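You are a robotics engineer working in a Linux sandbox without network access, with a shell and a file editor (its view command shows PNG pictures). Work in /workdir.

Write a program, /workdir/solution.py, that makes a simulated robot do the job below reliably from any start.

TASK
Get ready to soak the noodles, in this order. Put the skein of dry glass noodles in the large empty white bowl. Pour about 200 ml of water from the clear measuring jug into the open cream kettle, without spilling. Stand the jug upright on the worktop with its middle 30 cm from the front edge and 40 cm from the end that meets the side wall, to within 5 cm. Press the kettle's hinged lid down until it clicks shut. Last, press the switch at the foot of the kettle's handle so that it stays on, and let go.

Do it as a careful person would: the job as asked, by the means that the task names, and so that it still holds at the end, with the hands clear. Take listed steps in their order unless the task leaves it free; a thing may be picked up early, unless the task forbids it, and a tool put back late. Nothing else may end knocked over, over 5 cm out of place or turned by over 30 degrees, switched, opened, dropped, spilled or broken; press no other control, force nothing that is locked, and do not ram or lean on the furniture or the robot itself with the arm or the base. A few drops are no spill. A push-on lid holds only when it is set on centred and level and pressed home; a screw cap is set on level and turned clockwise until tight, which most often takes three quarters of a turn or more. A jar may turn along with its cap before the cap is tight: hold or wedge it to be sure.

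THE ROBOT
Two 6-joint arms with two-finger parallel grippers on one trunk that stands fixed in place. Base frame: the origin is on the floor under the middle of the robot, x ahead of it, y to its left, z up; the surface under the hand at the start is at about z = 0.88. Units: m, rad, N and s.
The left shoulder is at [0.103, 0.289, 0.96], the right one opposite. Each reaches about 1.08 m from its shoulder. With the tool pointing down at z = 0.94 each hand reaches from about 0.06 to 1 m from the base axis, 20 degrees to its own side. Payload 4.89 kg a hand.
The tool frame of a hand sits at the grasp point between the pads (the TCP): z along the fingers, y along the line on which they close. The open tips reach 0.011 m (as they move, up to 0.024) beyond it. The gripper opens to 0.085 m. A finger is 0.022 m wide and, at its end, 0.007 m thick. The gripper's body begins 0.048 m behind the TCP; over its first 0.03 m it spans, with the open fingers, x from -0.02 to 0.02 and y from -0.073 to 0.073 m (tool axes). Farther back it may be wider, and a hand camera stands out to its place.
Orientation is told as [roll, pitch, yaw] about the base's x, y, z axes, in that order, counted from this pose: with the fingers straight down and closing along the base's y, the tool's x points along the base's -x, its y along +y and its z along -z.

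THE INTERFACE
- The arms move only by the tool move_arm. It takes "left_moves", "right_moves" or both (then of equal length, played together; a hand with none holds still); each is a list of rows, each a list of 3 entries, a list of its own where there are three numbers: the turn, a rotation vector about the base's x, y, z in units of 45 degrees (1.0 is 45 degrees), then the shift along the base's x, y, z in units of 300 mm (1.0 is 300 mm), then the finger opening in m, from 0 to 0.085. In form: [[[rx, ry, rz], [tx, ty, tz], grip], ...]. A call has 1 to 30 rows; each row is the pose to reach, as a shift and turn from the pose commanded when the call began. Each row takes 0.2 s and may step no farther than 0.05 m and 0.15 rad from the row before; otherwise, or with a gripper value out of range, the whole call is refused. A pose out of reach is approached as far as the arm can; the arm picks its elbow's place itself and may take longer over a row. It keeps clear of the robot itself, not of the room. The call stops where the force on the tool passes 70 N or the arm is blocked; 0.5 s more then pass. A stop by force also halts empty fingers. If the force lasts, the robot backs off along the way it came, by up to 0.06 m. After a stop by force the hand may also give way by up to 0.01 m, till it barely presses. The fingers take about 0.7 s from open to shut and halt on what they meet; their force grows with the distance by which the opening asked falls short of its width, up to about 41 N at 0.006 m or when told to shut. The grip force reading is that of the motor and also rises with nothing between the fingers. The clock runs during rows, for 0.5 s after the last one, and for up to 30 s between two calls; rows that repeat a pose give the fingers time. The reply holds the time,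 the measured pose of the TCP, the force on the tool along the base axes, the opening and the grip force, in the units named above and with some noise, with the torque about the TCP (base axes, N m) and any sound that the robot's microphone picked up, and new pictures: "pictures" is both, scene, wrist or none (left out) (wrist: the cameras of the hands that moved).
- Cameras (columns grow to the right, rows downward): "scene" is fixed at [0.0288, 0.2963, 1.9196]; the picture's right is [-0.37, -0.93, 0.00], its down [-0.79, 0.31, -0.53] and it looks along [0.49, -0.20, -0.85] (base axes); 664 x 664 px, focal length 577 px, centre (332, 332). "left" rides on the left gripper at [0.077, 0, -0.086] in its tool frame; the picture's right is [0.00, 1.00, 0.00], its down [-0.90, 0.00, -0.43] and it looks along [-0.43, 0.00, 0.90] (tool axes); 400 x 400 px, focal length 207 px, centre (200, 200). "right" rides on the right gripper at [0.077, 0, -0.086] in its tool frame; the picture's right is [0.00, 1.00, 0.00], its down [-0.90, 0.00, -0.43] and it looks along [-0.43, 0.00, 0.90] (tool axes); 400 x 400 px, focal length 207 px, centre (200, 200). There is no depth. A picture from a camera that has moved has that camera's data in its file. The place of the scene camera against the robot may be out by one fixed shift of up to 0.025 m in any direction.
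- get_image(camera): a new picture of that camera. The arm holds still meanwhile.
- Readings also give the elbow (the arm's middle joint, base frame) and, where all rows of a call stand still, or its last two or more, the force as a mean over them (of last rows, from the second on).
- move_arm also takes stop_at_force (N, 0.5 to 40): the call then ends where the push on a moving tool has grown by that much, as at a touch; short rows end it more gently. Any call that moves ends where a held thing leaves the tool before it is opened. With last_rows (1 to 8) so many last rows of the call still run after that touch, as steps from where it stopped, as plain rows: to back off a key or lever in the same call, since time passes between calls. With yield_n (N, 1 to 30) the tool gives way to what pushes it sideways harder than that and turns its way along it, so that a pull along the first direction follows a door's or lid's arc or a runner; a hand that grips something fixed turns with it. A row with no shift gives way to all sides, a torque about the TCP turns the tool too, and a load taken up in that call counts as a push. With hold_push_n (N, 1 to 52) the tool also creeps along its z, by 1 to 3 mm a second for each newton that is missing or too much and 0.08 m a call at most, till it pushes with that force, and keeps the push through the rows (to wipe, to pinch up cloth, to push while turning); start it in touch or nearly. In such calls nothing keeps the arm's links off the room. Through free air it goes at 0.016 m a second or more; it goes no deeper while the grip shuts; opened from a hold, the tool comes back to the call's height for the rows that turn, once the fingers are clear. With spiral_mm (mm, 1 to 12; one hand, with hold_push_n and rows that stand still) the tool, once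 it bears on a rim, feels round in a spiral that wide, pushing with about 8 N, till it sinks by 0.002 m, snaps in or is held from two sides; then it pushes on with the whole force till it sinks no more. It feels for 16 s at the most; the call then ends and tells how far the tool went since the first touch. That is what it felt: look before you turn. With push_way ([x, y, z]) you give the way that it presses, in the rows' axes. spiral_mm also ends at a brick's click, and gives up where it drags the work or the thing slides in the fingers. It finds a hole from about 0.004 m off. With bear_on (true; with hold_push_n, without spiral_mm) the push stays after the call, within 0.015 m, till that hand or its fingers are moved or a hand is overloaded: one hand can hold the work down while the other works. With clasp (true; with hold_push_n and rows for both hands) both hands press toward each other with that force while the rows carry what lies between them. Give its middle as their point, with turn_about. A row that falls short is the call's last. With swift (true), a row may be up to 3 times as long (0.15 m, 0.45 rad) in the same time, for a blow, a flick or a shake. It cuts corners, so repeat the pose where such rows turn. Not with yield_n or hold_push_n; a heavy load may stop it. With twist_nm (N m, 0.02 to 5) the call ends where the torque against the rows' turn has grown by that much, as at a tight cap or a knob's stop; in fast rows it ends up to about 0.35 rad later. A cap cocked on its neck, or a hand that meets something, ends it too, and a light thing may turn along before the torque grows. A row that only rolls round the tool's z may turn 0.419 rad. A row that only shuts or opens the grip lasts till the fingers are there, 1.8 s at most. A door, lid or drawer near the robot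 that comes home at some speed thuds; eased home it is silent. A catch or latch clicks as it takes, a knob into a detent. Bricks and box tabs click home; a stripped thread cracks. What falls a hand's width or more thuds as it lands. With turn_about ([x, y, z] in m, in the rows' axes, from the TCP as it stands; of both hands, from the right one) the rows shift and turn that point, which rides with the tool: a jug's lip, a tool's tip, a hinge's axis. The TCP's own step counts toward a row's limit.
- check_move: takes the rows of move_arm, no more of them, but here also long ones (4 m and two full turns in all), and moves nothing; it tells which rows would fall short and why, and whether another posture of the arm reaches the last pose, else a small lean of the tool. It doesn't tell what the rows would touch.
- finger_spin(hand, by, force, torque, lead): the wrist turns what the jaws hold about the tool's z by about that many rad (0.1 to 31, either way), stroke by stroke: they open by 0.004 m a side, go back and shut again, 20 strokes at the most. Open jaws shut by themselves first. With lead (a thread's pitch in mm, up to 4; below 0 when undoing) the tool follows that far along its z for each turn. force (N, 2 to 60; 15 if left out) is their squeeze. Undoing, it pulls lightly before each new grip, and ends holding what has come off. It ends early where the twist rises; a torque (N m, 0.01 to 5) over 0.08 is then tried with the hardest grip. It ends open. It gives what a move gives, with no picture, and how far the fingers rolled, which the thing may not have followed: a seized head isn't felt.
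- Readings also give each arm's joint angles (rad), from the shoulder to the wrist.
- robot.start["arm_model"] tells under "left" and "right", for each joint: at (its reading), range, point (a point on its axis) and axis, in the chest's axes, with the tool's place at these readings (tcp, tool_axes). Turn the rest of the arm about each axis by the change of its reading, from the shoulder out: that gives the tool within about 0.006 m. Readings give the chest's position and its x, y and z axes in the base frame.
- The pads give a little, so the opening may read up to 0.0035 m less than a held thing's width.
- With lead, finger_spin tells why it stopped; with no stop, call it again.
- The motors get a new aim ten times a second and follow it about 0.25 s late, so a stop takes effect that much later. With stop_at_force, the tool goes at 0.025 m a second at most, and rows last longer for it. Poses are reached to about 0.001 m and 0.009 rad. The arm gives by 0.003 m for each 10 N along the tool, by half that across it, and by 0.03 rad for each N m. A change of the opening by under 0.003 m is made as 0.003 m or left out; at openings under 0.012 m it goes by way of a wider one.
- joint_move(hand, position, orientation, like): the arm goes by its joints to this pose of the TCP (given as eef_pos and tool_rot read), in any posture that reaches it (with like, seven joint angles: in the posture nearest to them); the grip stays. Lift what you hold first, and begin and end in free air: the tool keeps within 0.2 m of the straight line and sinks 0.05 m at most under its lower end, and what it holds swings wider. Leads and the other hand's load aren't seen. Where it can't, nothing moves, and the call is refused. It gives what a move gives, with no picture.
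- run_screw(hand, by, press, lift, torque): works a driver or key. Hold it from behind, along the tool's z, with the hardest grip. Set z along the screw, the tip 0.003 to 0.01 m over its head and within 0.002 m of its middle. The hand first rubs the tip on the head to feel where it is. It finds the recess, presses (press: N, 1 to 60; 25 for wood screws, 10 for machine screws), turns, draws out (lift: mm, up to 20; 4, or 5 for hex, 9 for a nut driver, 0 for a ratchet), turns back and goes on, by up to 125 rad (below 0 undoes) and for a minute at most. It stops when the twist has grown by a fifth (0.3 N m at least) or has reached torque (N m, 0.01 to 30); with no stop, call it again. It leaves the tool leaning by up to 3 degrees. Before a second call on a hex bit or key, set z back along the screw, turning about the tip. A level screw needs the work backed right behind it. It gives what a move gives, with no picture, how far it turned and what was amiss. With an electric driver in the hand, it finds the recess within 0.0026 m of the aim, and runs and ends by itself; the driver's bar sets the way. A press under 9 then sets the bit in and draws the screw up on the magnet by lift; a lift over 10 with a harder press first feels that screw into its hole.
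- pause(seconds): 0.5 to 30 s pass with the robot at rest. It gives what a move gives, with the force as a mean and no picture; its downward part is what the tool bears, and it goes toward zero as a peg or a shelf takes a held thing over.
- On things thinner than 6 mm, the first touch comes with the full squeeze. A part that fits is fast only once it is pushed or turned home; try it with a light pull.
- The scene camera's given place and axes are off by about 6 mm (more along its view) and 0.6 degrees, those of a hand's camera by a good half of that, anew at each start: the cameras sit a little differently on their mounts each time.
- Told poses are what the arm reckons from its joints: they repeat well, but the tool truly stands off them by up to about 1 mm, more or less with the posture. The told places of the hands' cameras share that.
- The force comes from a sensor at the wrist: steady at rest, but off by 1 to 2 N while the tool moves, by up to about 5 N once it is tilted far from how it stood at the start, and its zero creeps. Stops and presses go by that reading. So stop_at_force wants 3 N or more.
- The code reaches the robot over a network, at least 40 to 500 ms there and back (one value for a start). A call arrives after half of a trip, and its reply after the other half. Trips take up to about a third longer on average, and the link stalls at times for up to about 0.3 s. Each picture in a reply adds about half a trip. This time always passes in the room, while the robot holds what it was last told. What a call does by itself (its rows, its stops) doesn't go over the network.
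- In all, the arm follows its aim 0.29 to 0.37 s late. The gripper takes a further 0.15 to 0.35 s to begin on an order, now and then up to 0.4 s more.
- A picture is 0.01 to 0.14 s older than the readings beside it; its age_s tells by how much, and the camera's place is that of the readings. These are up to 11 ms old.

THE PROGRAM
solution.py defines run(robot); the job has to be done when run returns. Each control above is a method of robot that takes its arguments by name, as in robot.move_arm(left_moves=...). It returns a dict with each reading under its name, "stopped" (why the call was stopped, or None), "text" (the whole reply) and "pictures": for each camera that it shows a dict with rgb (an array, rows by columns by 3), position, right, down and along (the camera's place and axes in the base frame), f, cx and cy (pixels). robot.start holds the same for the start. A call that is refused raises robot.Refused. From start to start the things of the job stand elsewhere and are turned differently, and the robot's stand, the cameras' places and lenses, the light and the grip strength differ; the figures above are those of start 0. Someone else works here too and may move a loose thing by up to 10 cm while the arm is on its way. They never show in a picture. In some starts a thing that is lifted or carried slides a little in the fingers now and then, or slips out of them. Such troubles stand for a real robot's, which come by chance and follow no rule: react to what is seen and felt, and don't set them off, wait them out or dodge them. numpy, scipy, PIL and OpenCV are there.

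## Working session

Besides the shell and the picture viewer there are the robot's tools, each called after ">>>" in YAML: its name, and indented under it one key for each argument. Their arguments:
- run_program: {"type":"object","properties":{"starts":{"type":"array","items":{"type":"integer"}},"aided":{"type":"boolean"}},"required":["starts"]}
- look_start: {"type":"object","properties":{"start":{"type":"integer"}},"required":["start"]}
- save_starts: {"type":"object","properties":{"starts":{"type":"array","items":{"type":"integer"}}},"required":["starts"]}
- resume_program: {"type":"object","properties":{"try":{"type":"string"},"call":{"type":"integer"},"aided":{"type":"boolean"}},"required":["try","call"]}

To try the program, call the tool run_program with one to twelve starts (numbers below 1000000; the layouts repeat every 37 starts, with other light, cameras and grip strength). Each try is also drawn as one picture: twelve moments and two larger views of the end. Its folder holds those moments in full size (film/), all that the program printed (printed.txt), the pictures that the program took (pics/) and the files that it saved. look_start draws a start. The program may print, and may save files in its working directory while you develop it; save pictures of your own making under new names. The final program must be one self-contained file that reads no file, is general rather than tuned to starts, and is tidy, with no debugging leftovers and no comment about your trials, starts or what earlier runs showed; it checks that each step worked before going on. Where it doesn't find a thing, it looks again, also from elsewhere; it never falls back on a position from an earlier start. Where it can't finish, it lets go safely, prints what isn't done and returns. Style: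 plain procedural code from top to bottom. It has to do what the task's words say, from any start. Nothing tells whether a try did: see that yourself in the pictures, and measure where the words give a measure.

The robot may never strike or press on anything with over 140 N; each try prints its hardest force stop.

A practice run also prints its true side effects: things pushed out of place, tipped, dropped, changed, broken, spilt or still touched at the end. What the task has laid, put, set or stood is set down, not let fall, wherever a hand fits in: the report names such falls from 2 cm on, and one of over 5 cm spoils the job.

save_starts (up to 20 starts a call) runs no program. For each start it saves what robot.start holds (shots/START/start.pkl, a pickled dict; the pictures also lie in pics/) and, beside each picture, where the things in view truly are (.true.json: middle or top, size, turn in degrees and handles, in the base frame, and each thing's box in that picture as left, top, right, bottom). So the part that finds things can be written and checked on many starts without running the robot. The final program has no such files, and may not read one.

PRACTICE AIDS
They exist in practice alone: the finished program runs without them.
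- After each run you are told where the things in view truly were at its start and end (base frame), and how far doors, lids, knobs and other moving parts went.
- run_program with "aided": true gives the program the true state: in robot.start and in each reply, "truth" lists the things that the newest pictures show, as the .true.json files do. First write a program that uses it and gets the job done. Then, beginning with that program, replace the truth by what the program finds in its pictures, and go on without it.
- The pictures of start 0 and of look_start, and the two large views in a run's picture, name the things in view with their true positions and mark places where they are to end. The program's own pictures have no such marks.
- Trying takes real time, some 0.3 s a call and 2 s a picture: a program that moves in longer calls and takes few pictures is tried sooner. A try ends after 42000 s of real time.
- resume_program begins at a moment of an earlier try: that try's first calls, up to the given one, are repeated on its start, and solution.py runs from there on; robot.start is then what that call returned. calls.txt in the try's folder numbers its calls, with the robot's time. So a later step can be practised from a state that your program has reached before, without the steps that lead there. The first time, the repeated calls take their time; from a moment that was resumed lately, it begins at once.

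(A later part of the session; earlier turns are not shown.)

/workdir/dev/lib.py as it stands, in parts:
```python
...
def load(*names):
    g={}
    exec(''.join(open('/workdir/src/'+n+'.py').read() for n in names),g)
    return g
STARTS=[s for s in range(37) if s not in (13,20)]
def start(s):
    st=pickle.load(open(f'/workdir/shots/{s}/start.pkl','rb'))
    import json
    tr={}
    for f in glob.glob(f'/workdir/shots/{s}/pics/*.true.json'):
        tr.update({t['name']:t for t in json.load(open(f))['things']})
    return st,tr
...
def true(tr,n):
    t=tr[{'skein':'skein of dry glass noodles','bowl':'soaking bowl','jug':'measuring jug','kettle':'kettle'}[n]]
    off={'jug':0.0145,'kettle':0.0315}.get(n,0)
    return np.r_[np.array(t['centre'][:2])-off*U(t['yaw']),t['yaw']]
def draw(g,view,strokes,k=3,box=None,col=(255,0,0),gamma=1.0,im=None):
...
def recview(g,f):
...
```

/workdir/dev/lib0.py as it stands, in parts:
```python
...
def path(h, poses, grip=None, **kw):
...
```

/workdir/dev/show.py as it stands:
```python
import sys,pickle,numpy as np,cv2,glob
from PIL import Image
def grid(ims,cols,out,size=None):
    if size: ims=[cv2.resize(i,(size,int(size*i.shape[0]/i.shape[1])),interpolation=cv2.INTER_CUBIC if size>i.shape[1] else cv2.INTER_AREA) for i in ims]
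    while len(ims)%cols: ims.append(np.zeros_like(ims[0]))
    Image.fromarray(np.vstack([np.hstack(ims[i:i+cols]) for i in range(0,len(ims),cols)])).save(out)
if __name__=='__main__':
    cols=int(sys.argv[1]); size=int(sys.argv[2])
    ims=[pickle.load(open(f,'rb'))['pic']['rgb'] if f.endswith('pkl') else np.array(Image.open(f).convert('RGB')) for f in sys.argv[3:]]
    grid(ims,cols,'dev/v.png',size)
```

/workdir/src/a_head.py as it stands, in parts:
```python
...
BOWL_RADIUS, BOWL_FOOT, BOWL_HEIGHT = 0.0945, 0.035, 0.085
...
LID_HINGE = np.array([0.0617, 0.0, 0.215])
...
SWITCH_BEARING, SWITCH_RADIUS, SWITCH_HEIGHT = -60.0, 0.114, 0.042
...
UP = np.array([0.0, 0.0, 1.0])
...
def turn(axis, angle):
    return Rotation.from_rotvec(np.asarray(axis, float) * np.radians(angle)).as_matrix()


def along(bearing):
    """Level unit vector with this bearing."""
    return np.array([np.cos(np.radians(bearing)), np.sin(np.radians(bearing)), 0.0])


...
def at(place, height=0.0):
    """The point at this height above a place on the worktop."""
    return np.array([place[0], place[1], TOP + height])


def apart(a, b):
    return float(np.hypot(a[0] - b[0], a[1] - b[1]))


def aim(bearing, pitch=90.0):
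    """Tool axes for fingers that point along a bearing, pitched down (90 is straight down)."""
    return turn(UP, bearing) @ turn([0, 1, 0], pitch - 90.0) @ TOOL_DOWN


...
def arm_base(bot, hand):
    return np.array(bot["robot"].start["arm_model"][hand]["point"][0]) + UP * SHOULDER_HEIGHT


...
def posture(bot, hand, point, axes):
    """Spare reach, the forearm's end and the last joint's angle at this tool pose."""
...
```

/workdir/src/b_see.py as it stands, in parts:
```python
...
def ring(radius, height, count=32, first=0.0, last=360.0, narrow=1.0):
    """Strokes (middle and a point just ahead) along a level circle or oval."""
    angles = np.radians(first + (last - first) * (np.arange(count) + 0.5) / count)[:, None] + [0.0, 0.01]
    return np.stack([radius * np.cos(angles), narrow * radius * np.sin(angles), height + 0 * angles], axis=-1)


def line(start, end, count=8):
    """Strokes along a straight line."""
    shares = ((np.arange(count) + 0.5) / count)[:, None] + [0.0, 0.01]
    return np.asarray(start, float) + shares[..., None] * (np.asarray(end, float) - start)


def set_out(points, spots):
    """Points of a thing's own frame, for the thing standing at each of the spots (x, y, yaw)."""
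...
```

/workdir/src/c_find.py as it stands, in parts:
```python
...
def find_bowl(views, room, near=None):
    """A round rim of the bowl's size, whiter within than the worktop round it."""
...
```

```bash
cd /workdir && sed -n '60,200p' runs/010_start36/printed.txt | grep -v '^ pic' | cut -c1-230; python - <<'E'
import sys; sys.path.insert(0,'dev')
from lib import *
for s in STARTS:
    st,tr=start(s)
    k=true(tr,'kettle')
    print(s,'K',k[:2].round(3),'S',true(tr,'skein').round(2),'B',true(tr,'bowl')[:2].round(2),'J',true(tr,'jug').round(2), 'L',np.round(st['left_eef_pos'],2),'R',np.round(st['right_eef_pos'],2))
E
```

```text
  t=128.1 l [0.5282, 0.1925, 0.9704] [-0.012, -1.042, 0.035] F [2.4, 0.7, -0.7] T [-0.12, 0.21, -0.04] w 0.0223 0.2 
  t=130.2 l [0.5281, 0.1923, 0.9707] [-0.04, -1.042, 0.058] F [2.7, -0.1, 1.1] T [-0.57, 0.24, -0.03] w 0.0099 25.4 
  t=132.8 l [0.5284, 0.1931, 1.0007] [0.031, -1.047, -0.012] F [2.9, 0.3, -5.1] T [0.28, 0.26, 0.0] w 0.0099 25.4 
   weigh [4.45, 4.65, 4.89, 4.35, 4.4, 4.21, 4.59, 4.78] 4.54
WATER 256.1600407747197
tilts 48.54399749078648 60.54399749078648 76.55428134556576
  t=163.3 l [0.5289, 0.1931, 1.1793] [0.031, -1.047, -0.012] F [2.2, 0.0, -4.7] T [0.3, 0.25, 0.03] w 0.0099 25.9 
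  t=169.4 l [0.6816, 0.3773, 1.2013] [0.009, -1.051, 0.283] F [2.0, 0.9, -4.0] T [0.21, 0.41, 0.02] w 0.0099 25.8 
  t=176.8 l [0.7072, 0.4585, 1.244] [1.156, -0.616, -0.611] F [3.0, 1.4, -4.8] T [0.04, 0.31, 0.17] w 0.0099 25.5 
  t=183.4 l [0.9082, 0.4994, 1.243] [1.155, -0.612, -0.618] F [2.6, 1.7, -5.0] T [0.07, 0.26, 0.1] w 0.0099 26.6 
   weigh [3.88, 3.85, 4.11, 3.76, 4.02, 3.6, 4.54, 4.48] 4.03
  t=216.6 l [0.9151, 0.4749, 1.2571] [1.313, -0.417, -0.696] F [2.9, 2.7, -4.4] T [-0.05, 0.26, 0.08] w 0.0099 25.9 
  t=223.5 l [0.9244, 0.4443, 1.2702] [1.44, -0.215, -0.737] F [3.5, 2.8, -2.0] T [-0.13, 0.28, 0.12] w 0.0099 25.8 
  t=224.8 l [0.9252, 0.4422, 1.2704] [1.455, -0.204, -0.74] F [3.4, 2.1, -2.6] T [-0.05, 0.2, 0.19] w 0.0099 25.8 
  t=235.5 l [0.907, 0.4987, 1.2436] [1.154, -0.607, -0.615] F [2.7, 1.1, -1.8] T [-0.04, 0.33, 0.17] w 0.0099 25.6 
   weigh [1.61, 1.88, 2.34, 2.12, 1.77, 2.05, 2.16, 1.24] 1.896
  t=266.1 l [0.7068, 0.46, 1.2432] [1.154, -0.607, -0.615] F [2.8, 1.5, -1.8] T [-0.06, 0.34, 0.14] w 0.0099 26.0 
  t=273.0 l [0.6819, 0.3771, 1.2015] [-0.002, -1.054, 0.297] F [2.1, 0.8, -2.4] T [0.07, 0.32, 0.04] w 0.0099 26.1 
  t=274.1 l [0.6822, 0.3766, 1.2019] [0.002, -1.042, 0.295] F [2.2, 1.3, -3.0] T [0.06, 0.23, -0.03] w 0.0099 25.5 
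  t=277.1 l [0.5912, 0.287, 1.18] [-0.002, -1.045, 0.005] F [2.9, 0.7, -2.6] T [0.07, 0.28, -0.07] w 0.0099 25.7 
  t=281.0 l [0.5907, 0.286, 1.0009] [0.003, -1.054, -0.009] F [2.9, -0.1, -2.4] T [0.12, 0.29, 0.03] w 0.0099 26.0 
   weigh [2.58, 2.68, 3.01, 3.07, 1.82, 2.48, 2.2, 2.8] 2.58
  t=308.7 l [0.5902, 0.2862, 0.9749] [-0.016, -1.051, 0.016] F [3.3, 0.0, -2.9] T [0.1, 0.26, 0.02] w 0.0099 26.2 !! ['stopped in row 2 (left hand): the force on the tool changed by as much as was asked; the commanded pose now li'
  t=310.6 l [0.5903, 0.2868, 0.9755] [-0.002, -1.043, 0.005] F [2.4, -0.1, -0.8] T [-0.06, 0.2, 0.04] w 0.0223 0.1 
  t=312.4 l [0.5898, 0.2904, 0.9754] [-0.002, -1.043, 0.005] F [2.3, -0.2, -0.8] T [-0.05, 0.17, 0.04] w 0.0304 0.0 
  t=314.3 l [0.5474, 0.2937, 0.9998] [-0.002, -1.043, 0.005] F [3.7, 0.7, -1.5] T [-0.11, 0.2, -0.07] w 0.0304 0.1 
   weigh [0.11, 0.8, 0.48, 0.59, 0.23, 0.34, 0.48, 0.2] 0.404
RESULT water 256 last 76.6 poured tilted 218 upright 181 rest 75
  t=340.4 l [0.5031, 0.3038, 1.0245] [-0.003, -1.045, 0.005] F [1.8, -0.6, -0.8] T [-0.03, 0.14, 0.08] w 0.0304 0.0 
  t=343.1 l [0.5413, 0.2103, 1.0409] [-0.002, -0.49, 0.016] F [1.1, 0.3, -0.9] T [-0.08, 0.17, 0.0] w 0.0851 0.1 
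  t=345.4 l [0.5017, 0.2098, 0.9827] [0.005, -0.874, 0.016] F [2.3, -0.2, -0.7] T [-0.03, 0.25, 0.06] w 0.0851 0.1 
  t=347.9 l [0.5017, 0.2098, 1.1615] [0.005, -0.873, 0.016] F [2.4, 0.3, -1.1] T [-0.08, 0.21, -0.01] w 0.0851 0.0 
  t=351.4 l [0.632, 0.1916, 1.17] [-0.005, 0.0, 0.005] F [0.1, 0.3, 0.5] T [-0.04, 0.03, -0.01] w 0.0851 0.0 
  t=354.7 l [0.853, 0.2035, 1.2168] [0.003, -0.874, 0.349] F [1.5, 0.6, -0.3] T [-0.09, 0.24, 0.03] w 0.0 18.2 
  t=356.6 l [0.9844, 0.2519, 1.2171] [0.007, -0.869, 0.34] F [2.5, 0.6, -0.9] T [-0.05, 0.26, 0.08] w 0.0 19.1 
  t=362.1 l [0.9474, 0.3505, 1.1864] [-0.002, -0.88, 0.354] F [2.4, 0.3, -0.6] T [-0.05, 0.27, 0.12] w 0.0 18.7 
  t=363.4 l [0.9471, 0.3546, 1.1714] [0.005, -0.871, 0.34] F [1.3, 0.9, -0.1] T [-0.12, 0.23, -0.01] w 0.0 18.7 
  t=367.9 l [0.9467, 0.3544, 1.1469] [0.005, -0.873, 0.34] F [2.5, 0.7, 0.8] T [-0.08, 0.17, 0.03] w 0.0 19.0 !! ['stopped in row 16 (left hand): the force on the tool changed by as much as was asked; the commanded pose now l']
  t=369.5 l [0.9466, 0.3544, 1.1468] [0.003, -0.873, 0.34] F [2.8, 0.8, 2.1] T [-0.12, 0.21, -0.02] w 0.0 19.0 !! ['stopped in row 4 (left hand): the force on the tool changed by as much as was asked; the commanded pose now li']
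  t=371.2 l [0.9467, 0.3544, 1.1466] [0.006, -0.874, 0.34] F [3.2, 0.9, 2.2] T [-0.11, 0.11, -0.03] w 0.0 18.9 !! ['stopped in row 4 (left hand): the force on the tool changed by as much as was asked; the commanded pose now li']
  t=373.3 l [0.9467, 0.3544, 1.1466] [-0.003, -0.873, 0.353] F [1.4, 1.3, 2.7] T [-0.03, 0.17, 0.06] w 0.0 16.3 !! ['stopped in row 6 (left hand): the force on the tool changed by as much as was asked; the commanded pose now li']
  t=375.6 l [0.9468, 0.3537, 1.1442] [0.002, -0.88, 0.351] F [1.8, 0.9, -0.7] T [-0.09, 0.22, 0.03] w 0.0 18.5 !! ['heard: click', 'stopped in row 7 (left hand): the force on the tool changed by as much as was asked; the commanded
LID True
  t=376.9 l [0.9472, 0.3542, 1.1849] [-0.005, -0.867, 0.354] F [1.9, 1.2, -0.8] T [-0.1, 0.22, -0.01] w 0.0 18.9 
  t=378.8 l [0.7973, 0.2844, 1.1432] [0.005, -0.527, 0.344] F [1.7, 0.1, -0.4] T [-0.02, 0.27, 0.08] w 0.0849 0.0 
  t=381.1 l [0.8439, 0.2322, 1.0295] [-0.003, -0.611, 0.529] F [0.4, 1.0, 0.2] T [-0.16, 0.15, -0.01] w 0.0 21.3 
  t=383.4 l [0.8796, 0.2531, 0.9723] [-0.005, -0.609, 0.529] F [0.9, 0.1, 0.0] T [-0.04, 0.19, 0.08] w 0.0 21.3 
  t=387.7 l [0.8793, 0.2523, 0.9439] [-0.005, -0.609, 0.529] F [1.5, 0.4, 1.1] T [-0.08, 0.19, 0.03] w 0.0 21.5 !! ['stopped in row 18 (left hand): the force on the tool changed by as much as was asked; the commanded pose now l']
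  t=390.5 l [0.8794, 0.2531, 0.931] [-0.005, -0.609, 0.527] F [1.0, 0.6, 1.3] T [-0.1, 0.24, 0.03] w 0.0 20.7 !! ['heard: click', 'stopped in row 10 (left hand): the force on the tool changed by as much as was asked; the commanded
SWITCH True
  t=391.9 l [0.879, 0.2521, 0.9711] [0.007, -0.609, 0.52] F [1.3, 0.2, -1.2] T [0.0, 0.16, 0.05] w 0.0 21.0 
  t=393.4 l [0.844, 0.233, 1.0286] [-0.005, -0.609, 0.525] F [1.2, 1.2, -0.4] T [-0.13, 0.22, 0.02] w 0.0 20.8 
  t=395.8 l [0.844, 0.2332, 1.1808] [-0.004, -0.608, 0.525] F [1.1, 0.8, -0.4] T [-0.1, 0.19, 0.04] w 0.0 21.2 
  t=399.9 l [0.4199, 0.3587, 1.4197] [-0.002, -0.356, 0.002] F [0.6, -0.8, -0.5] T [0.08, 0.13, 0.07] w 0.0 21.2 
0 K [0.914 0.397] S [  0.35   0.35 150.  ] B [ 0.33 -0.26] J [0.5  0.27 1.  ] L [0.4  0.39 1.3 ] R [ 0.39 -0.    1.3 ]
1 K [0.914 0.347] S [  0.59   0.18 -15.  ] B [ 0.44 -0.26] J [ 3.40e-01  5.00e-02 -1.36e+02] L [0.37 0.29 1.33] R [ 0.39 -0.03  1.3 ]
2 K [0.964 0.347] S [  0.48   0.32 -32.  ] B [ 0.49 -0.23] J [ 0.59  0.13 91.  ] L [0.36 0.3  1.34] R [ 0.39 -0.04  1.3 ]
3 K [1.014 0.347] S [  0.45   0.25 -50.  ] B [ 0.46 -0.21] J [6.10e-01 6.00e-02 1.53e+02] L [0.36 0.31 1.3 ] R [ 0.38 -0.07  1.3 ]
4 K [0.914 0.347] S [  0.37   0.12 -82.  ] B [ 0.46 -0.3 ] J [5.2e-01 8.0e-02 8.4e+01] L [0.39 0.28 1.3 ] R [ 0.39 -0.02  1.3 ]
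5 K [1.014 0.347] S [   0.45    0.31 -118.  ] B [ 0.49 -0.28] J [  0.62   0.   111.  ] L [0.32 0.21 1.37] R [ 0.39 -0.02  1.3 ]
6 K [0.914 0.347] S [  0.31   0.24 134.  ] B [ 0.33 -0.15] J [  0.45   0.27 -91.  ] L [0.36 0.3  1.34] R [ 0.39 -0.05  1.36]
7 K [0.964 0.347] S [  0.41   0.28 -12.  ] B [ 0.44 -0.3 ] J [4.40e-01 7.00e-02 1.09e+02] L [0.4  0.39 1.3 ] R [ 0.38 -0.06  1.3 ]
8 K [0.914 0.347] S [   0.41    0.27 -112.  ] B [ 0.36 -0.3 ] J [ 5.3e-01 -2.0e-02  8.0e+01] L [0.38 0.28 1.35] R [ 0.39 -0.03  1.3 ]
9 K [0.914 0.347] S [  0.4    0.22 -16.  ] B [ 0.47 -0.33] J [ 4.9e-01  5.0e-02 -9.0e+01] L [0.41 0.38 1.3 ] R [ 0.38 -0.05  1.3 ]
10 K [0.964 0.347] S [  0.42   0.32 -90.  ] B [ 0.53 -0.05] J [  0.43   0.17 -24.  ] L [0.37 0.3  1.32] R [ 0.38 -0.06  1.33]
11 K [0.914 0.347] S [  0.36   0.32 141.  ] B [ 0.34 -0.13] J [  0.41   0.1  100.  ] L [0.37 0.29 1.3 ] R [ 0.38 -0.06  1.3 ]
12 K [0.964 0.347] S [ 0.34  0.11 80.  ] B [ 0.41 -0.15] J [  0.41   0.33 -72.  ] L [0.36 0.3  1.3 ] R [ 0.38 -0.28  1.3 ]
14 K [1.014 0.347] S [   0.52    0.32 -164.  ] B [ 0.47 -0.14] J [  0.52   0.17 -69.  ] L [0.37 0.3  1.3 ] R [ 0.39 -0.03  1.3 ]
15 K [0.914 0.347] S [   0.35    0.25 -100.  ] B [ 0.36 -0.37] J [  0.34   0.07 -33.  ] L [0.36 0.31 1.3 ] R [ 0.39 -0.05  1.36]
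16 K [0.914 0.347] S [ 0.34  0.31 99.  ] B [ 0.44 -0.14] J [5.10e-01 9.00e-02 1.16e+02] L [0.34 0.34 1.35] R [ 0.38 -0.06  1.3 ]
17 K [0.914 0.347] S [   0.32    0.27 -134.  ] B [ 0.43 -0.16] J [ 0.46  0.07 57.  ] L [0.36 0.31 1.36] R [ 0.39 -0.04  1.3 ]
18 K [1.014 0.347] S [  0.51   0.22 150.  ] B [ 0.49 -0.21] J [ 5.50e-01  1.00e-02 -1.79e+02] L [0.38 0.28 1.36] R [ 0.38 -0.08  1.3 ]
19 K [0.914 0.347] S [  0.42   0.29 107.  ] B [ 0.4  -0.18] J [  0.38   0.11 -41.  ] L [0.34 0.33 1.33] R [ 0.47 -0.02  1.3 ]
21 K [0.914 0.397] S [   0.44    0.36 -101.  ] B [ 0.44 -0.14] J [0.58 0.26 0.  ] L [0.36 0.43 1.3 ] R [ 0.39 -0.03  1.3 ]
22 K [0.964 0.397] S [  0.47   0.34 133.  ] B [ 0.5  -0.25] J [ 4.50e-01  3.00e-02 -1.33e+02] L [0.38 0.29 1.3 ] R [ 0.38 -0.06  1.35]
23 K [0.914 0.397] S [ 0.31  0.16 -4.  ] B [ 0.34 -0.09] J [  0.45   0.28 -11.  ] L [0.35 0.32 1.33] R [ 0.39 -0.01  1.3 ]
24 K [0.914 0.347] S [ 0.32  0.28 22.  ] B [ 0.44 -0.36] J [ 0.41  0.05 -4.  ] L [0.36 0.31 1.34] R [ 0.39 -0.02  1.3 ]
25 K [0.914 0.397] S [ 0.53  0.32 -8.  ] B [ 0.46 -0.22] J [ 0.47  0.11 53.  ] L [0.37 0.3  1.34] R [ 0.39 -0.02  1.32]
26 K [0.964 0.347] S [ 0.35  0.28 74.  ] B [ 0.53 -0.29] J [   0.53    0.16 -127.  ] L [0.39 0.27 1.32] R [ 0.38 -0.07  1.3 ]
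27 K [0.964 0.347] S [4.20e-01 7.00e-02 1.28e+02] B [ 0.45 -0.14] J [ 0.43  0.31 75.  ] L [0.36 0.31 1.35] R [ 0.39 -0.01  1.35]
28 K [1.014 0.347] S [  0.43   0.27 105.  ] B [ 0.44 -0.19] J [  0.61   0.09 -78.  ] L [0.4  0.26 1.3 ] R [ 0.38 -0.08  1.3 ]
29 K [0.914 0.397] S [ 0.32  0.3  66.  ] B [ 0.37 -0.03] J [  0.49   0.32 -80.  ] L [0.32 0.35 1.38] R [0.39 0.01 1.3 ]
30 K [0.964 0.347] S [   0.34    0.31 -179.  ] B [ 0.46 -0.12] J [  0.56   0.24 -74.  ] L [0.39 0.41 1.3 ] R [ 0.39 -0.03  1.33]
31 K [0.914 0.397] S [  0.37   0.23 -21.  ] B [ 0.34 -0.04] J [ 0.5   0.24 90.  ] L [0.34 0.33 1.35] R [0.39 0.01 1.3 ]
32 K [0.964 0.397] S [   0.48    0.31 -105.  ] B [ 0.48 -0.08] J [  0.35   0.15 -82.  ] L [0.36 0.31 1.3 ] R [ 0.38 -0.28  1.3 ]
33 K [0.914 0.347] S [  0.29   0.33 160.  ] B [ 0.41 -0.17] J [ 0.47  0.22 70.  ] L [0.39 0.41 1.3 ] R [ 0.39 -0.01  1.3 ]
34 K [0.914 0.347] S [ 4.20e-01  1.20e-01 -1.72e+02] B [ 0.38 -0.13] J [   0.5     0.32 -107.  ] L [0.37 0.3  1.35] R [ 0.39 -0.01  1.33]
35 K [0.914 0.347] S [ 0.53  0.33 36.  ] B [ 0.38 -0.29] J [   0.47    0.17 -165.  ] L [0.37 0.29 1.3 ] R [ 0.38 -0.07  1.3 ]
36 K [0.964 0.347] S [  0.36   0.24 102.  ] B [ 0.55 -0.44] J [5.30e-01 1.00e-02 1.54e+02] L [0.42 0.37 1.3 ] R [ 0.39 -0.03  1.3 ]
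```

View /workdir/runs/010_start36/film.png

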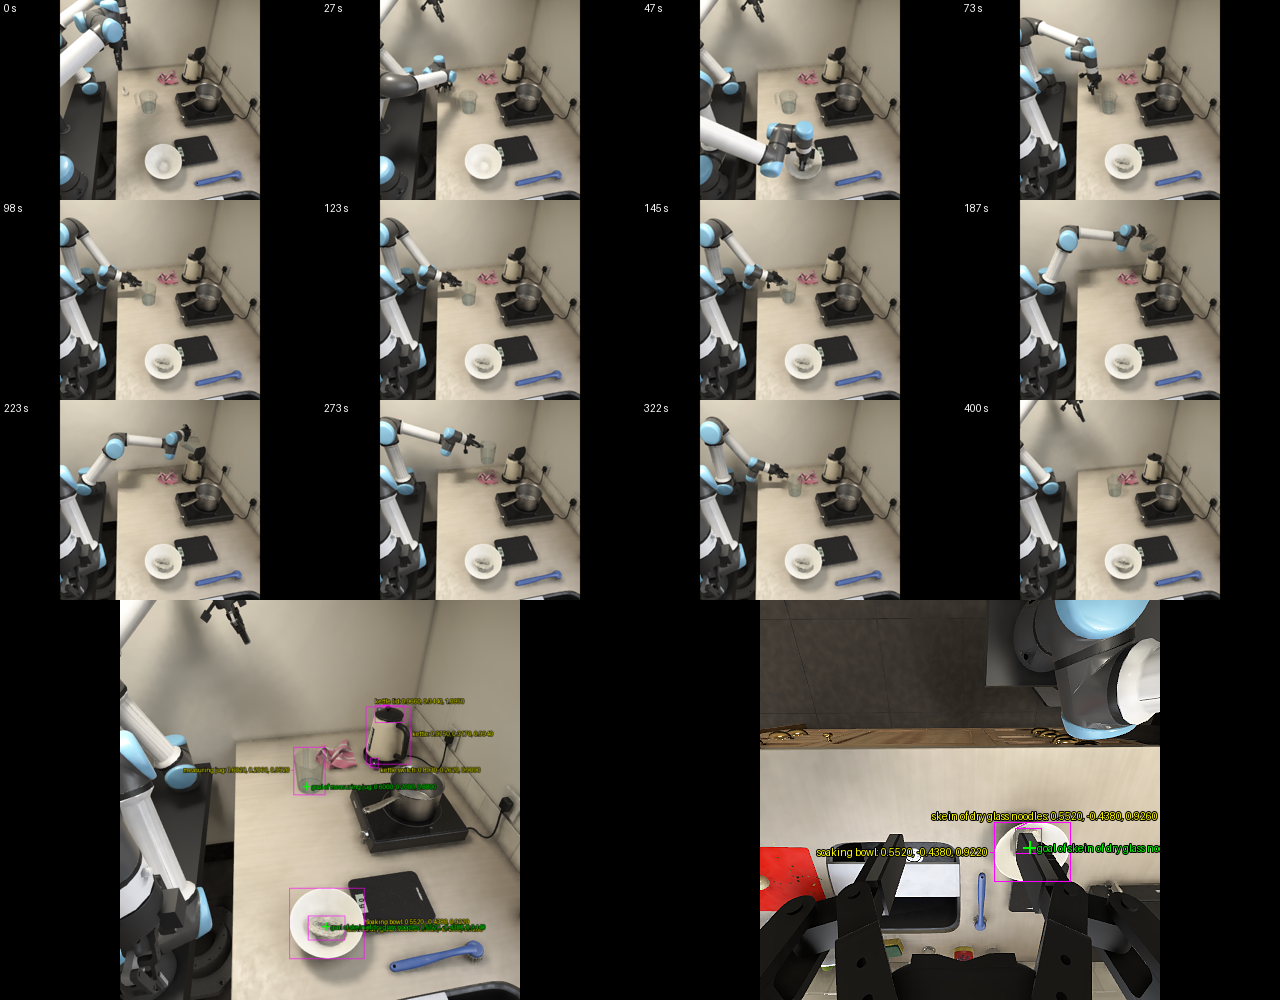

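```bash
cd /workdir && python - <<'E'
import sys; sys.path.insert(0,'dev')
from lib import *
g=load('a_head','b_see','c_find'); globals().update({k:v for k,v in g.items() if not k.startswith('__')})
ims=[]
for f in ['runs/010_start3/v04_survey.png','runs/010_start3/v15_jugtop.png','runs/010_start3/v19_levelbeforelow.png','runs/010_start3/v13_kettle.png']:
    v,tr,d=recview(g,f)
    im=cv2.resize(v['rgb'],None,fx=2,fy=2,interpolation=cv2.INTER_CUBIC)
    for t in range(0,800,100):
        cv2.line(im,(t,0),(t,10),(255,0,0)); cv2.line(im,(0,t),(10,t),(255,0,0))
    ims.append(im)
grid(ims,2,'dev/v.png')
st,tr=start(3)
class R: pass
r=R(); r.start=st; bot={'robot':r}
print(arm_base(bot,'left'),arm_base(bot,'right'))
for kx,ky in((0.914,0.347),(0.914,0.397),(1.014,0.347),(1.014,0.397)):
  kettle={'place':np.array([kx,ky]),'yaw':-70}
  frame=turn(UP,-70)
  for p in (40,32,24,16):
    axes=aim(20,p)
    def tool(angle,out,above):
        return at(kettle["place"]) + frame @ (LID_HINGE + turn([0, 1, 0], angle) @ np.array([-out, 0, above])) - 0.018*axes[:,2]
    print(kx,ky,p,[ (round(posture(bot,'left',q,axes)[0],3), round(ky+.253-posture(bot,'left',q,axes)[1][1],2)) for q in (tool(82,.105,.05),tool(82,.105,.035),tool(94,.105,.02),tool(35,.105,.02),tool(0,.0745,.065),tool(0,.0745,.015))])
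  paddle = at(kettle["place"], SWITCH_HEIGHT) + SWITCH_RADIUS * along(-130); axes=aim(30,55)
  print(' switch',posture(bot,'left',paddle-0.024*axes[:,2],axes)[0])
E
```

```text
[0.06 0.42 0.96] [ 0.06 -0.42  0.96]
0.914 0.347 40 [(np.float64(0.078), np.float64(0.27)), (np.float64(0.087), np.float64(0.26)), (np.float64(0.085), np.float64(0.26)), (np.float64(0.149), np.float64(0.18)), (np.float64(0.154), np.float64(0.18)), (np.float64(0.174), np.float64(0.18))]
0.914 0.347 32 [(np.float64(0.1), np.float64(0.28)), (np.float64(0.109), np.float64(0.27)), (np.float64(0.107), np.float64(0.27)), (np.float64(0.172), np.float64(0.18)), (np.float64(0.177), np.float64(0.18)), (np.float64(0.195), np.float64(0.18))]
0.914 0.347 24 [(np.float64(0.116), np.float64(0.29)), (np.float64(0.126), np.float64(0.27)), (np.float64(0.124), np.float64(0.28)), (np.float64(0.189), np.float64(0.19)), (np.float64(0.193), np.float64(0.19)), (np.float64(0.209), np.float64(0.19))]
0.914 0.347 16 [(np.float64(0.126), np.float64(0.29)), (np.float64(0.136), np.float64(0.28)), (np.float64(0.133), np.float64(0.29)), (np.float64(0.199), np.float64(0.19)), (np.float64(0.203), np.float64(0.19)), (np.float64(0.215), np.float64(0.19))]
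 switch 0.21273880085990615
0.914 0.397 40 [(np.float64(0.09), np.float64(0.27)), (np.float64(0.098), np.float64(0.26)), (np.float64(0.097), np.float64(0.27)), (np.float64(0.155), np.float64(0.18)), (np.float64(0.161), np.float64(0.18)), (np.float64(0.181), np.float64(0.18))]
0.914 0.397 32 [(np.float64(0.113), np.float64(0.28)), (np.float64(0.121), np.float64(0.27)), (np.float64(0.12), np.float64(0.28)), (np.float64(0.179), np.float64(0.19)), (np.float64(0.184), np.float64(0.19)), (np.float64(0.202), np.float64(0.19))]
0.914 0.397 24 [(np.float64(0.13), np.float64(0.29)), (np.float64(0.139), np.float64(0.28)), (np.float64(0.137), np.float64(0.28)), (np.float64(0.197), np.float64(0.19)), (np.float64(0.201), np.float64(0.19)), (np.float64(0.217), np.float64(0.19))]
0.914 0.397 16 [(np.float64(0.141), np.float64(0.29)), (np.float64(0.15), np.float64(0.28)), (np.float64(0.148), np.float64(0.29)), (np.float64(0.208), np.float64(0.2)), (np.float64(0.212), np.float64(0.2)), (np.float64(0.224), np.float64(0.2))]
 switch 0.2274802590939402
1.014 0.347 40 [(np.float64(-0.01), np.float64(0.27)), (np.float64(-0.001), np.float64(0.26)), (np.float64(-0.003), np.float64(0.26)), (np.float64(0.058), np.float64(0.18)), (np.float64(0.063), np.float64(0.18)), (np.float64(0.081), np.float64(0.18))]
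1.014 0.347 32 [(np.float64(0.011), np.float64(0.28)), (np.float64(0.02), np.float64(0.27)), (np.float64(0.018), np.float64(0.27)), (np.float64(0.08), np.float64(0.18)), (np.float64(0.084), np.float64(0.18)), (np.float64(0.1), np.float64(0.18))]
1.014 0.347 24 [(np.float64(0.026), np.float64(0.29)), (np.float64(0.035), np.float64(0.27)), (np.float64(0.033), np.float64(0.28)), (np.float64(0.095), np.float64(0.19)), (np.float64(0.099), np.float64(0.19)), (np.float64(0.112), np.float64(0.19))]
1.014 0.347 16 [(np.float64(0.035), np.float64(0.29)), (np.float64(0.044), np.float64(0.28)), (np.float64(0.041), np.float64(0.29)), (np.float64(0.104), np.float64(0.19)), (np.float64(0.107), np.float64(0.19)), (np.float64(0.118), np.float64(0.19))]
 switch 0.1182672612493445
1.014 0.397 40 [(np.float64(0.001), np.float64(0.28)), (np.float64(0.009), np.float64(0.26)), (np.float64(0.008), np.float64(0.27)), (np.float64(0.064), np.float64(0.18)), (np.float64(0.069), np.float64(0.18)), (np.float64(0.087), np.float64(0.18))]
1.014 0.397 32 [(np.float64(0.023), np.float64(0.28)), (np.float64(0.031), np.float64(0.27)), (np.float64(0.029), np.float64(0.28)), (np.float64(0.086), np.float64(0.19)), (np.float64(0.09), np.float64(0.19)), (np.float64(0.106), np.float64(0.19))]
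1.014 0.397 24 [(np.float64(0.039), np.float64(0.29)), (np.float64(0.047), np.float64(0.28)), (np.float64(0.045), np.float64(0.28)), (np.float64(0.102), np.float64(0.19)), (np.float64(0.106), np.float64(0.19)), (np.float64(0.119), np.float64(0.19))]
1.014 0.397 16 [(np.float64(0.048), np.float64(0.29)), (np.float64(0.056), np.float64(0.28)), (np.float64(0.054), np.float64(0.29)), (np.float64(0.112), np.float64(0.2)), (np.float64(0.114), np.float64(0.2)), (np.float64(0.125), np.float64(0.2))]
 switch 0.13117179305412086
```

View /workdir/dev/v.png

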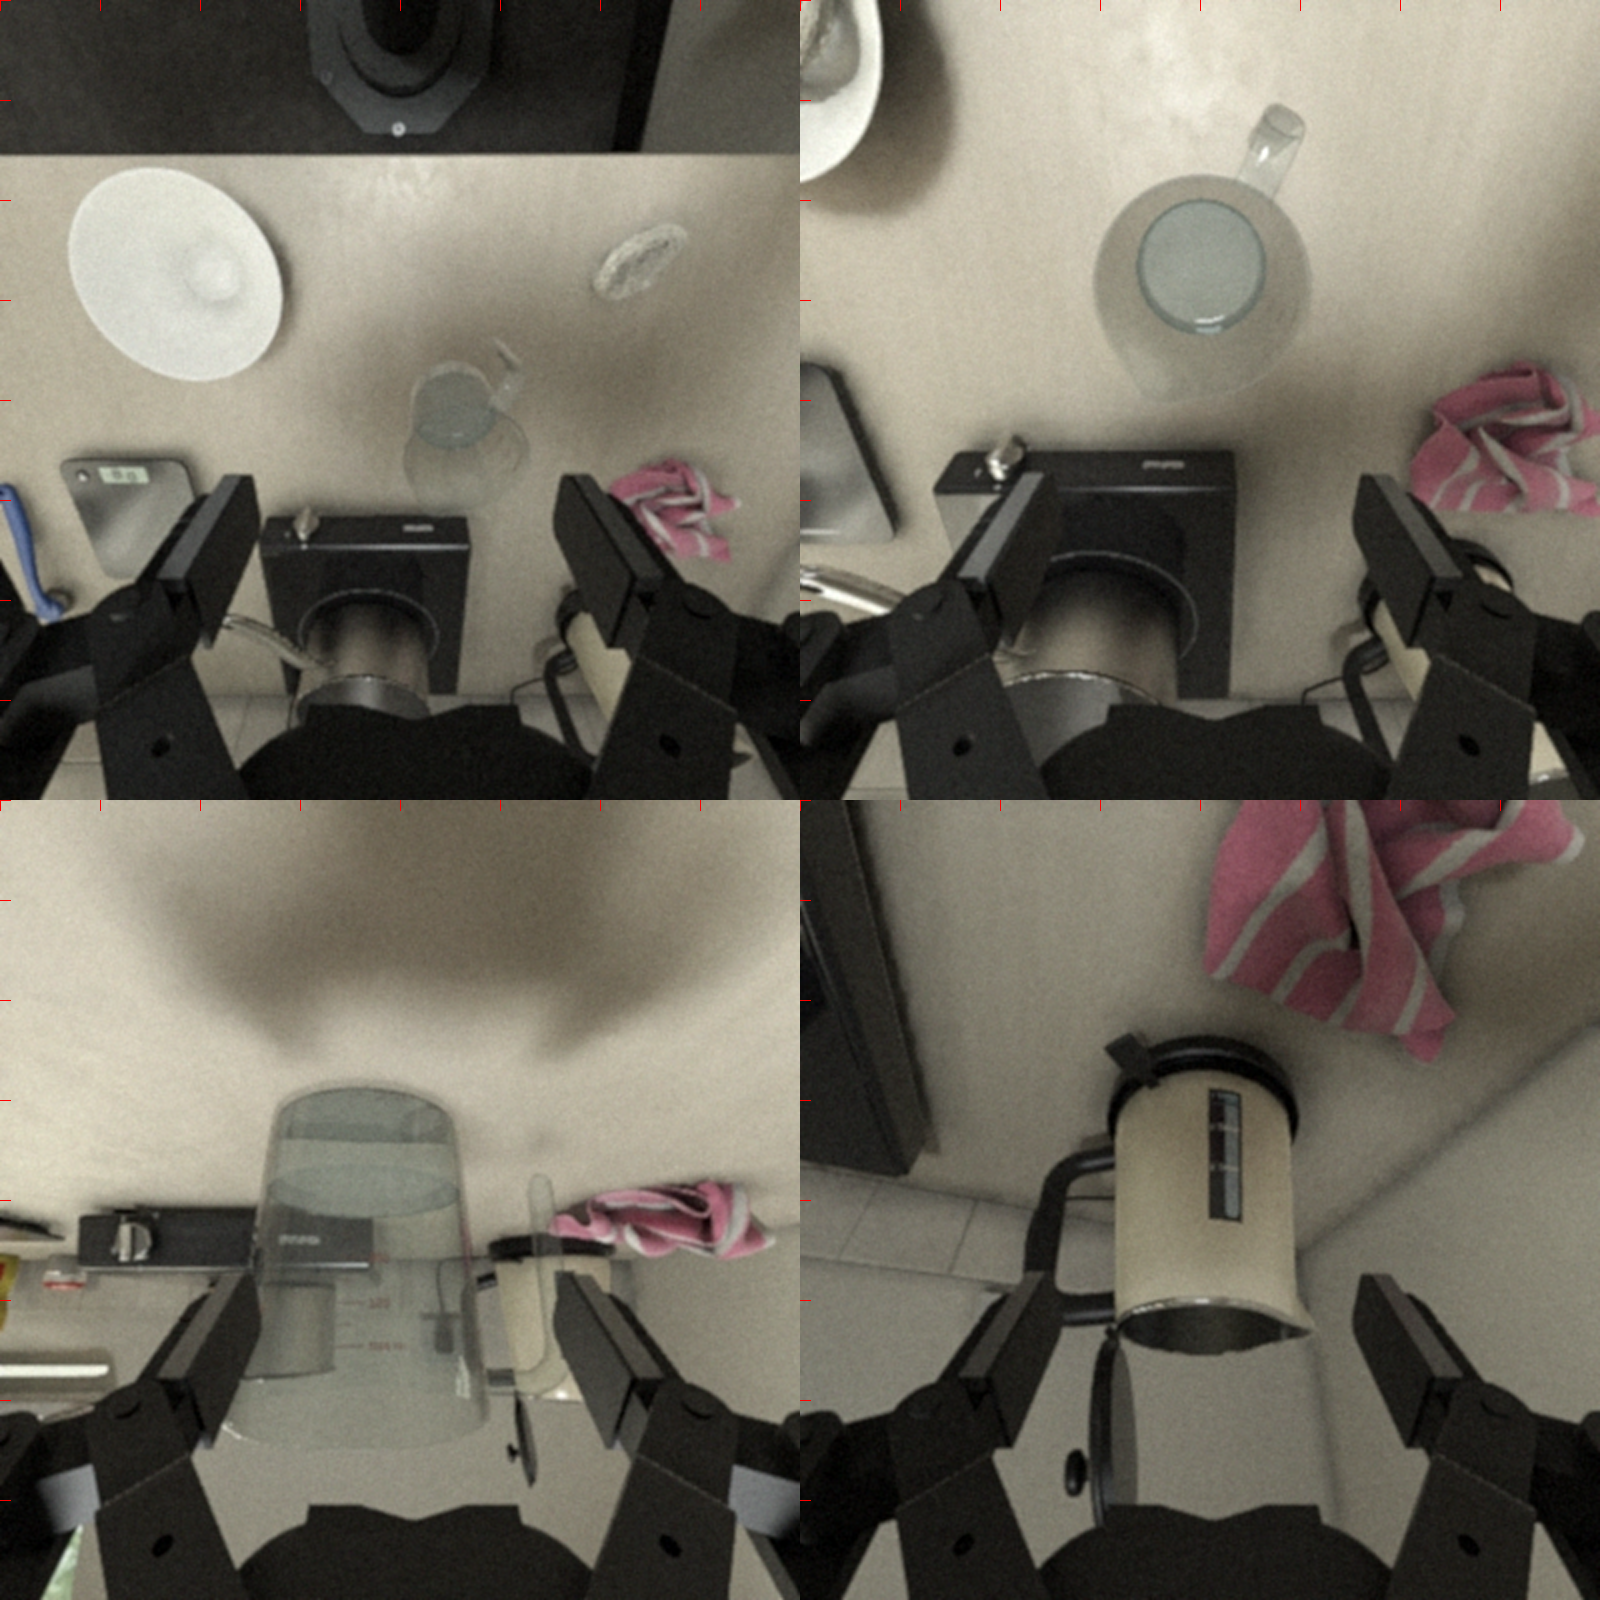

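```bash
cd /workdir && python - <<'E'
import sys; sys.path.insert(0,'dev')
from lib import *
g=load('a_head','b_see','c_find'); globals().update({k:v for k,v in g.items() if not k.startswith('__')})
import re
ims=[]
for f in sorted(glob.glob('runs/0*/v*_bowl*.png')):
    v,tr,d=recview(g,f); t=true(tr,'bowl')
    s=int(re.search(r'start(\d+)',f).group(1))
    k=true(start(s%37)[1],'kettle'); room={'corner':{'place':np.array([k[0]-.6652,k[1]+.253]),'yaw':0}}
    o=[]
    for m in (0,1):
        if m: v['seen'][150:,140:260]=0
        find_bowl([v],room,t[:2]); F=FITS['bowl']
        o.append([(round(x[1],2),round(apart(x[0],t)*1000)) for x in F])
    print(f,o)
    ims.append(draw(g,v,set_out(ring(BOWL_RADIUS,BOWL_HEIGHT,40),[t]),k=1))
grid(ims[-6:],3,'dev/v.png')
E
```

```text
runs/010_start3/v10_bowlhigh.png [[(1.39, 2), (0.45, 68), (0.31, 140)], [(1.61, 2), (0.27, 45), (0.22, 81)]]
runs/010_start3/v11_bowllow.png [[(1.45, 2), (0.31, 66), (0.28, 76)], [(1.25, 1), (0.25, 25), (0.16, 43)]]
runs/010_start36/v10_bowlhigh.png [[(1.89, 1), (0.34, 109), (0.31, 98)], [(2.1, 1), (0.28, 84), (0.23, 145)]]
runs/010_start36/v11_bowllow.png [[(0.99, 1), (0.28, 85), (0.28, 79)], [(0.91, 1), (0.3, 49), (0.25, 27)]]
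```

View /workdir/dev/v.png

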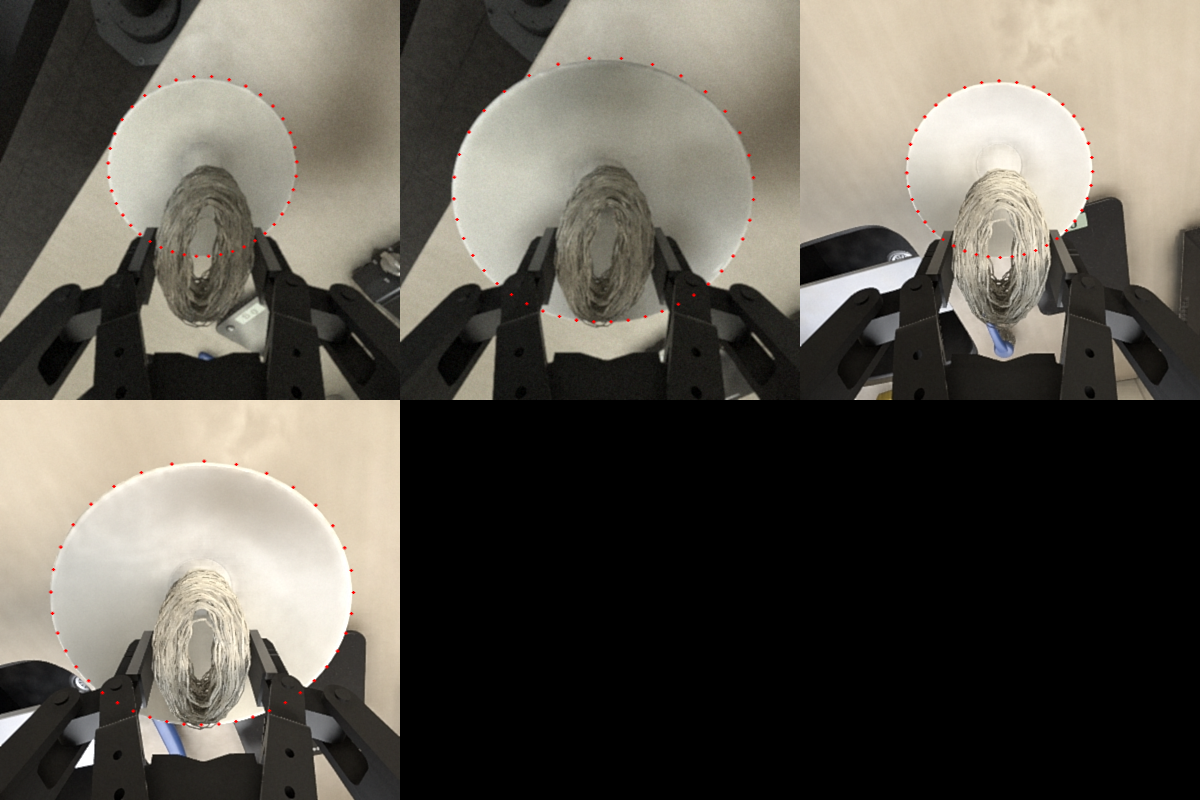

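>>> save_starts:
  starts: [37,38,39,40,41,42,43,44,45,46,47,48,49,51,52,53,54,55,56,58]

```text
shots/37: start.pkl, pics/000_scene.true.json, pics/000_right.true.json, pics/000_left.true.json
shots/38: start.pkl, pics/000_scene.true.json, pics/000_right.true.json, pics/000_left.true.json
shots/39: start.pkl, pics/000_scene.true.json, pics/000_right.true.json, pics/000_left.true.json
shots/40: start.pkl, pics/000_scene.true.json, pics/000_right.true.json, pics/000_left.true.json
shots/41: start.pkl, pics/000_scene.true.json, pics/000_right.true.json, pics/000_left.true.json
shots/42: start.pkl, pics/000_scene.true.json, pics/000_right.true.json, pics/000_left.true.json
shots/43: start.pkl, pics/000_scene.true.json, pics/000_right.true.json, pics/000_left.true.json
shots/44: start.pkl, pics/000_scene.true.json, pics/000_right.true.json, pics/000_left.true.json
shots/45: start.pkl, pics/000_scene.true.json, pics/000_right.true.json, pics/000_left.true.json
shots/46: start.pkl, pics/000_scene.true.json, pics/000_right.true.json, pics/000_left.true.json
shots/47: start.pkl, pics/000_scene.true.json, pics/000_right.true.json, pics/000_left.true.json
shots/48: start.pkl, pics/000_scene.true.json, pics/000_right.true.json, pics/000_left.true.json
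shots/49: start.pkl, pics/000_scene.true.json, pics/000_right.true.json, pics/000_left.true.json
shots/51: start.pkl, pics/000_scene.true.json, pics/000_right.true.json, pics/000_left.true.json
shots/52: start.pkl, pics/000_scene.true.json, pics/000_right.true.json, pics/000_left.true.json
shots/53: start.pkl, pics/000_scene.true.json, pics/000_right.true.json, pics/000_left.true.json
shots/54: start.pkl, pics/000_scene.true.json, pics/000_right.true.json, pics/000_left.true.json
shots/55: start.pkl, pics/000_scene.true.json, pics/000_right.true.json, pics/000_left.true.json
start 56: the simulator could not run this start; take another
shots/58: start.pkl, pics/000_scene.true.json, pics/000_right.true.json, pics/000_left.true.json
```

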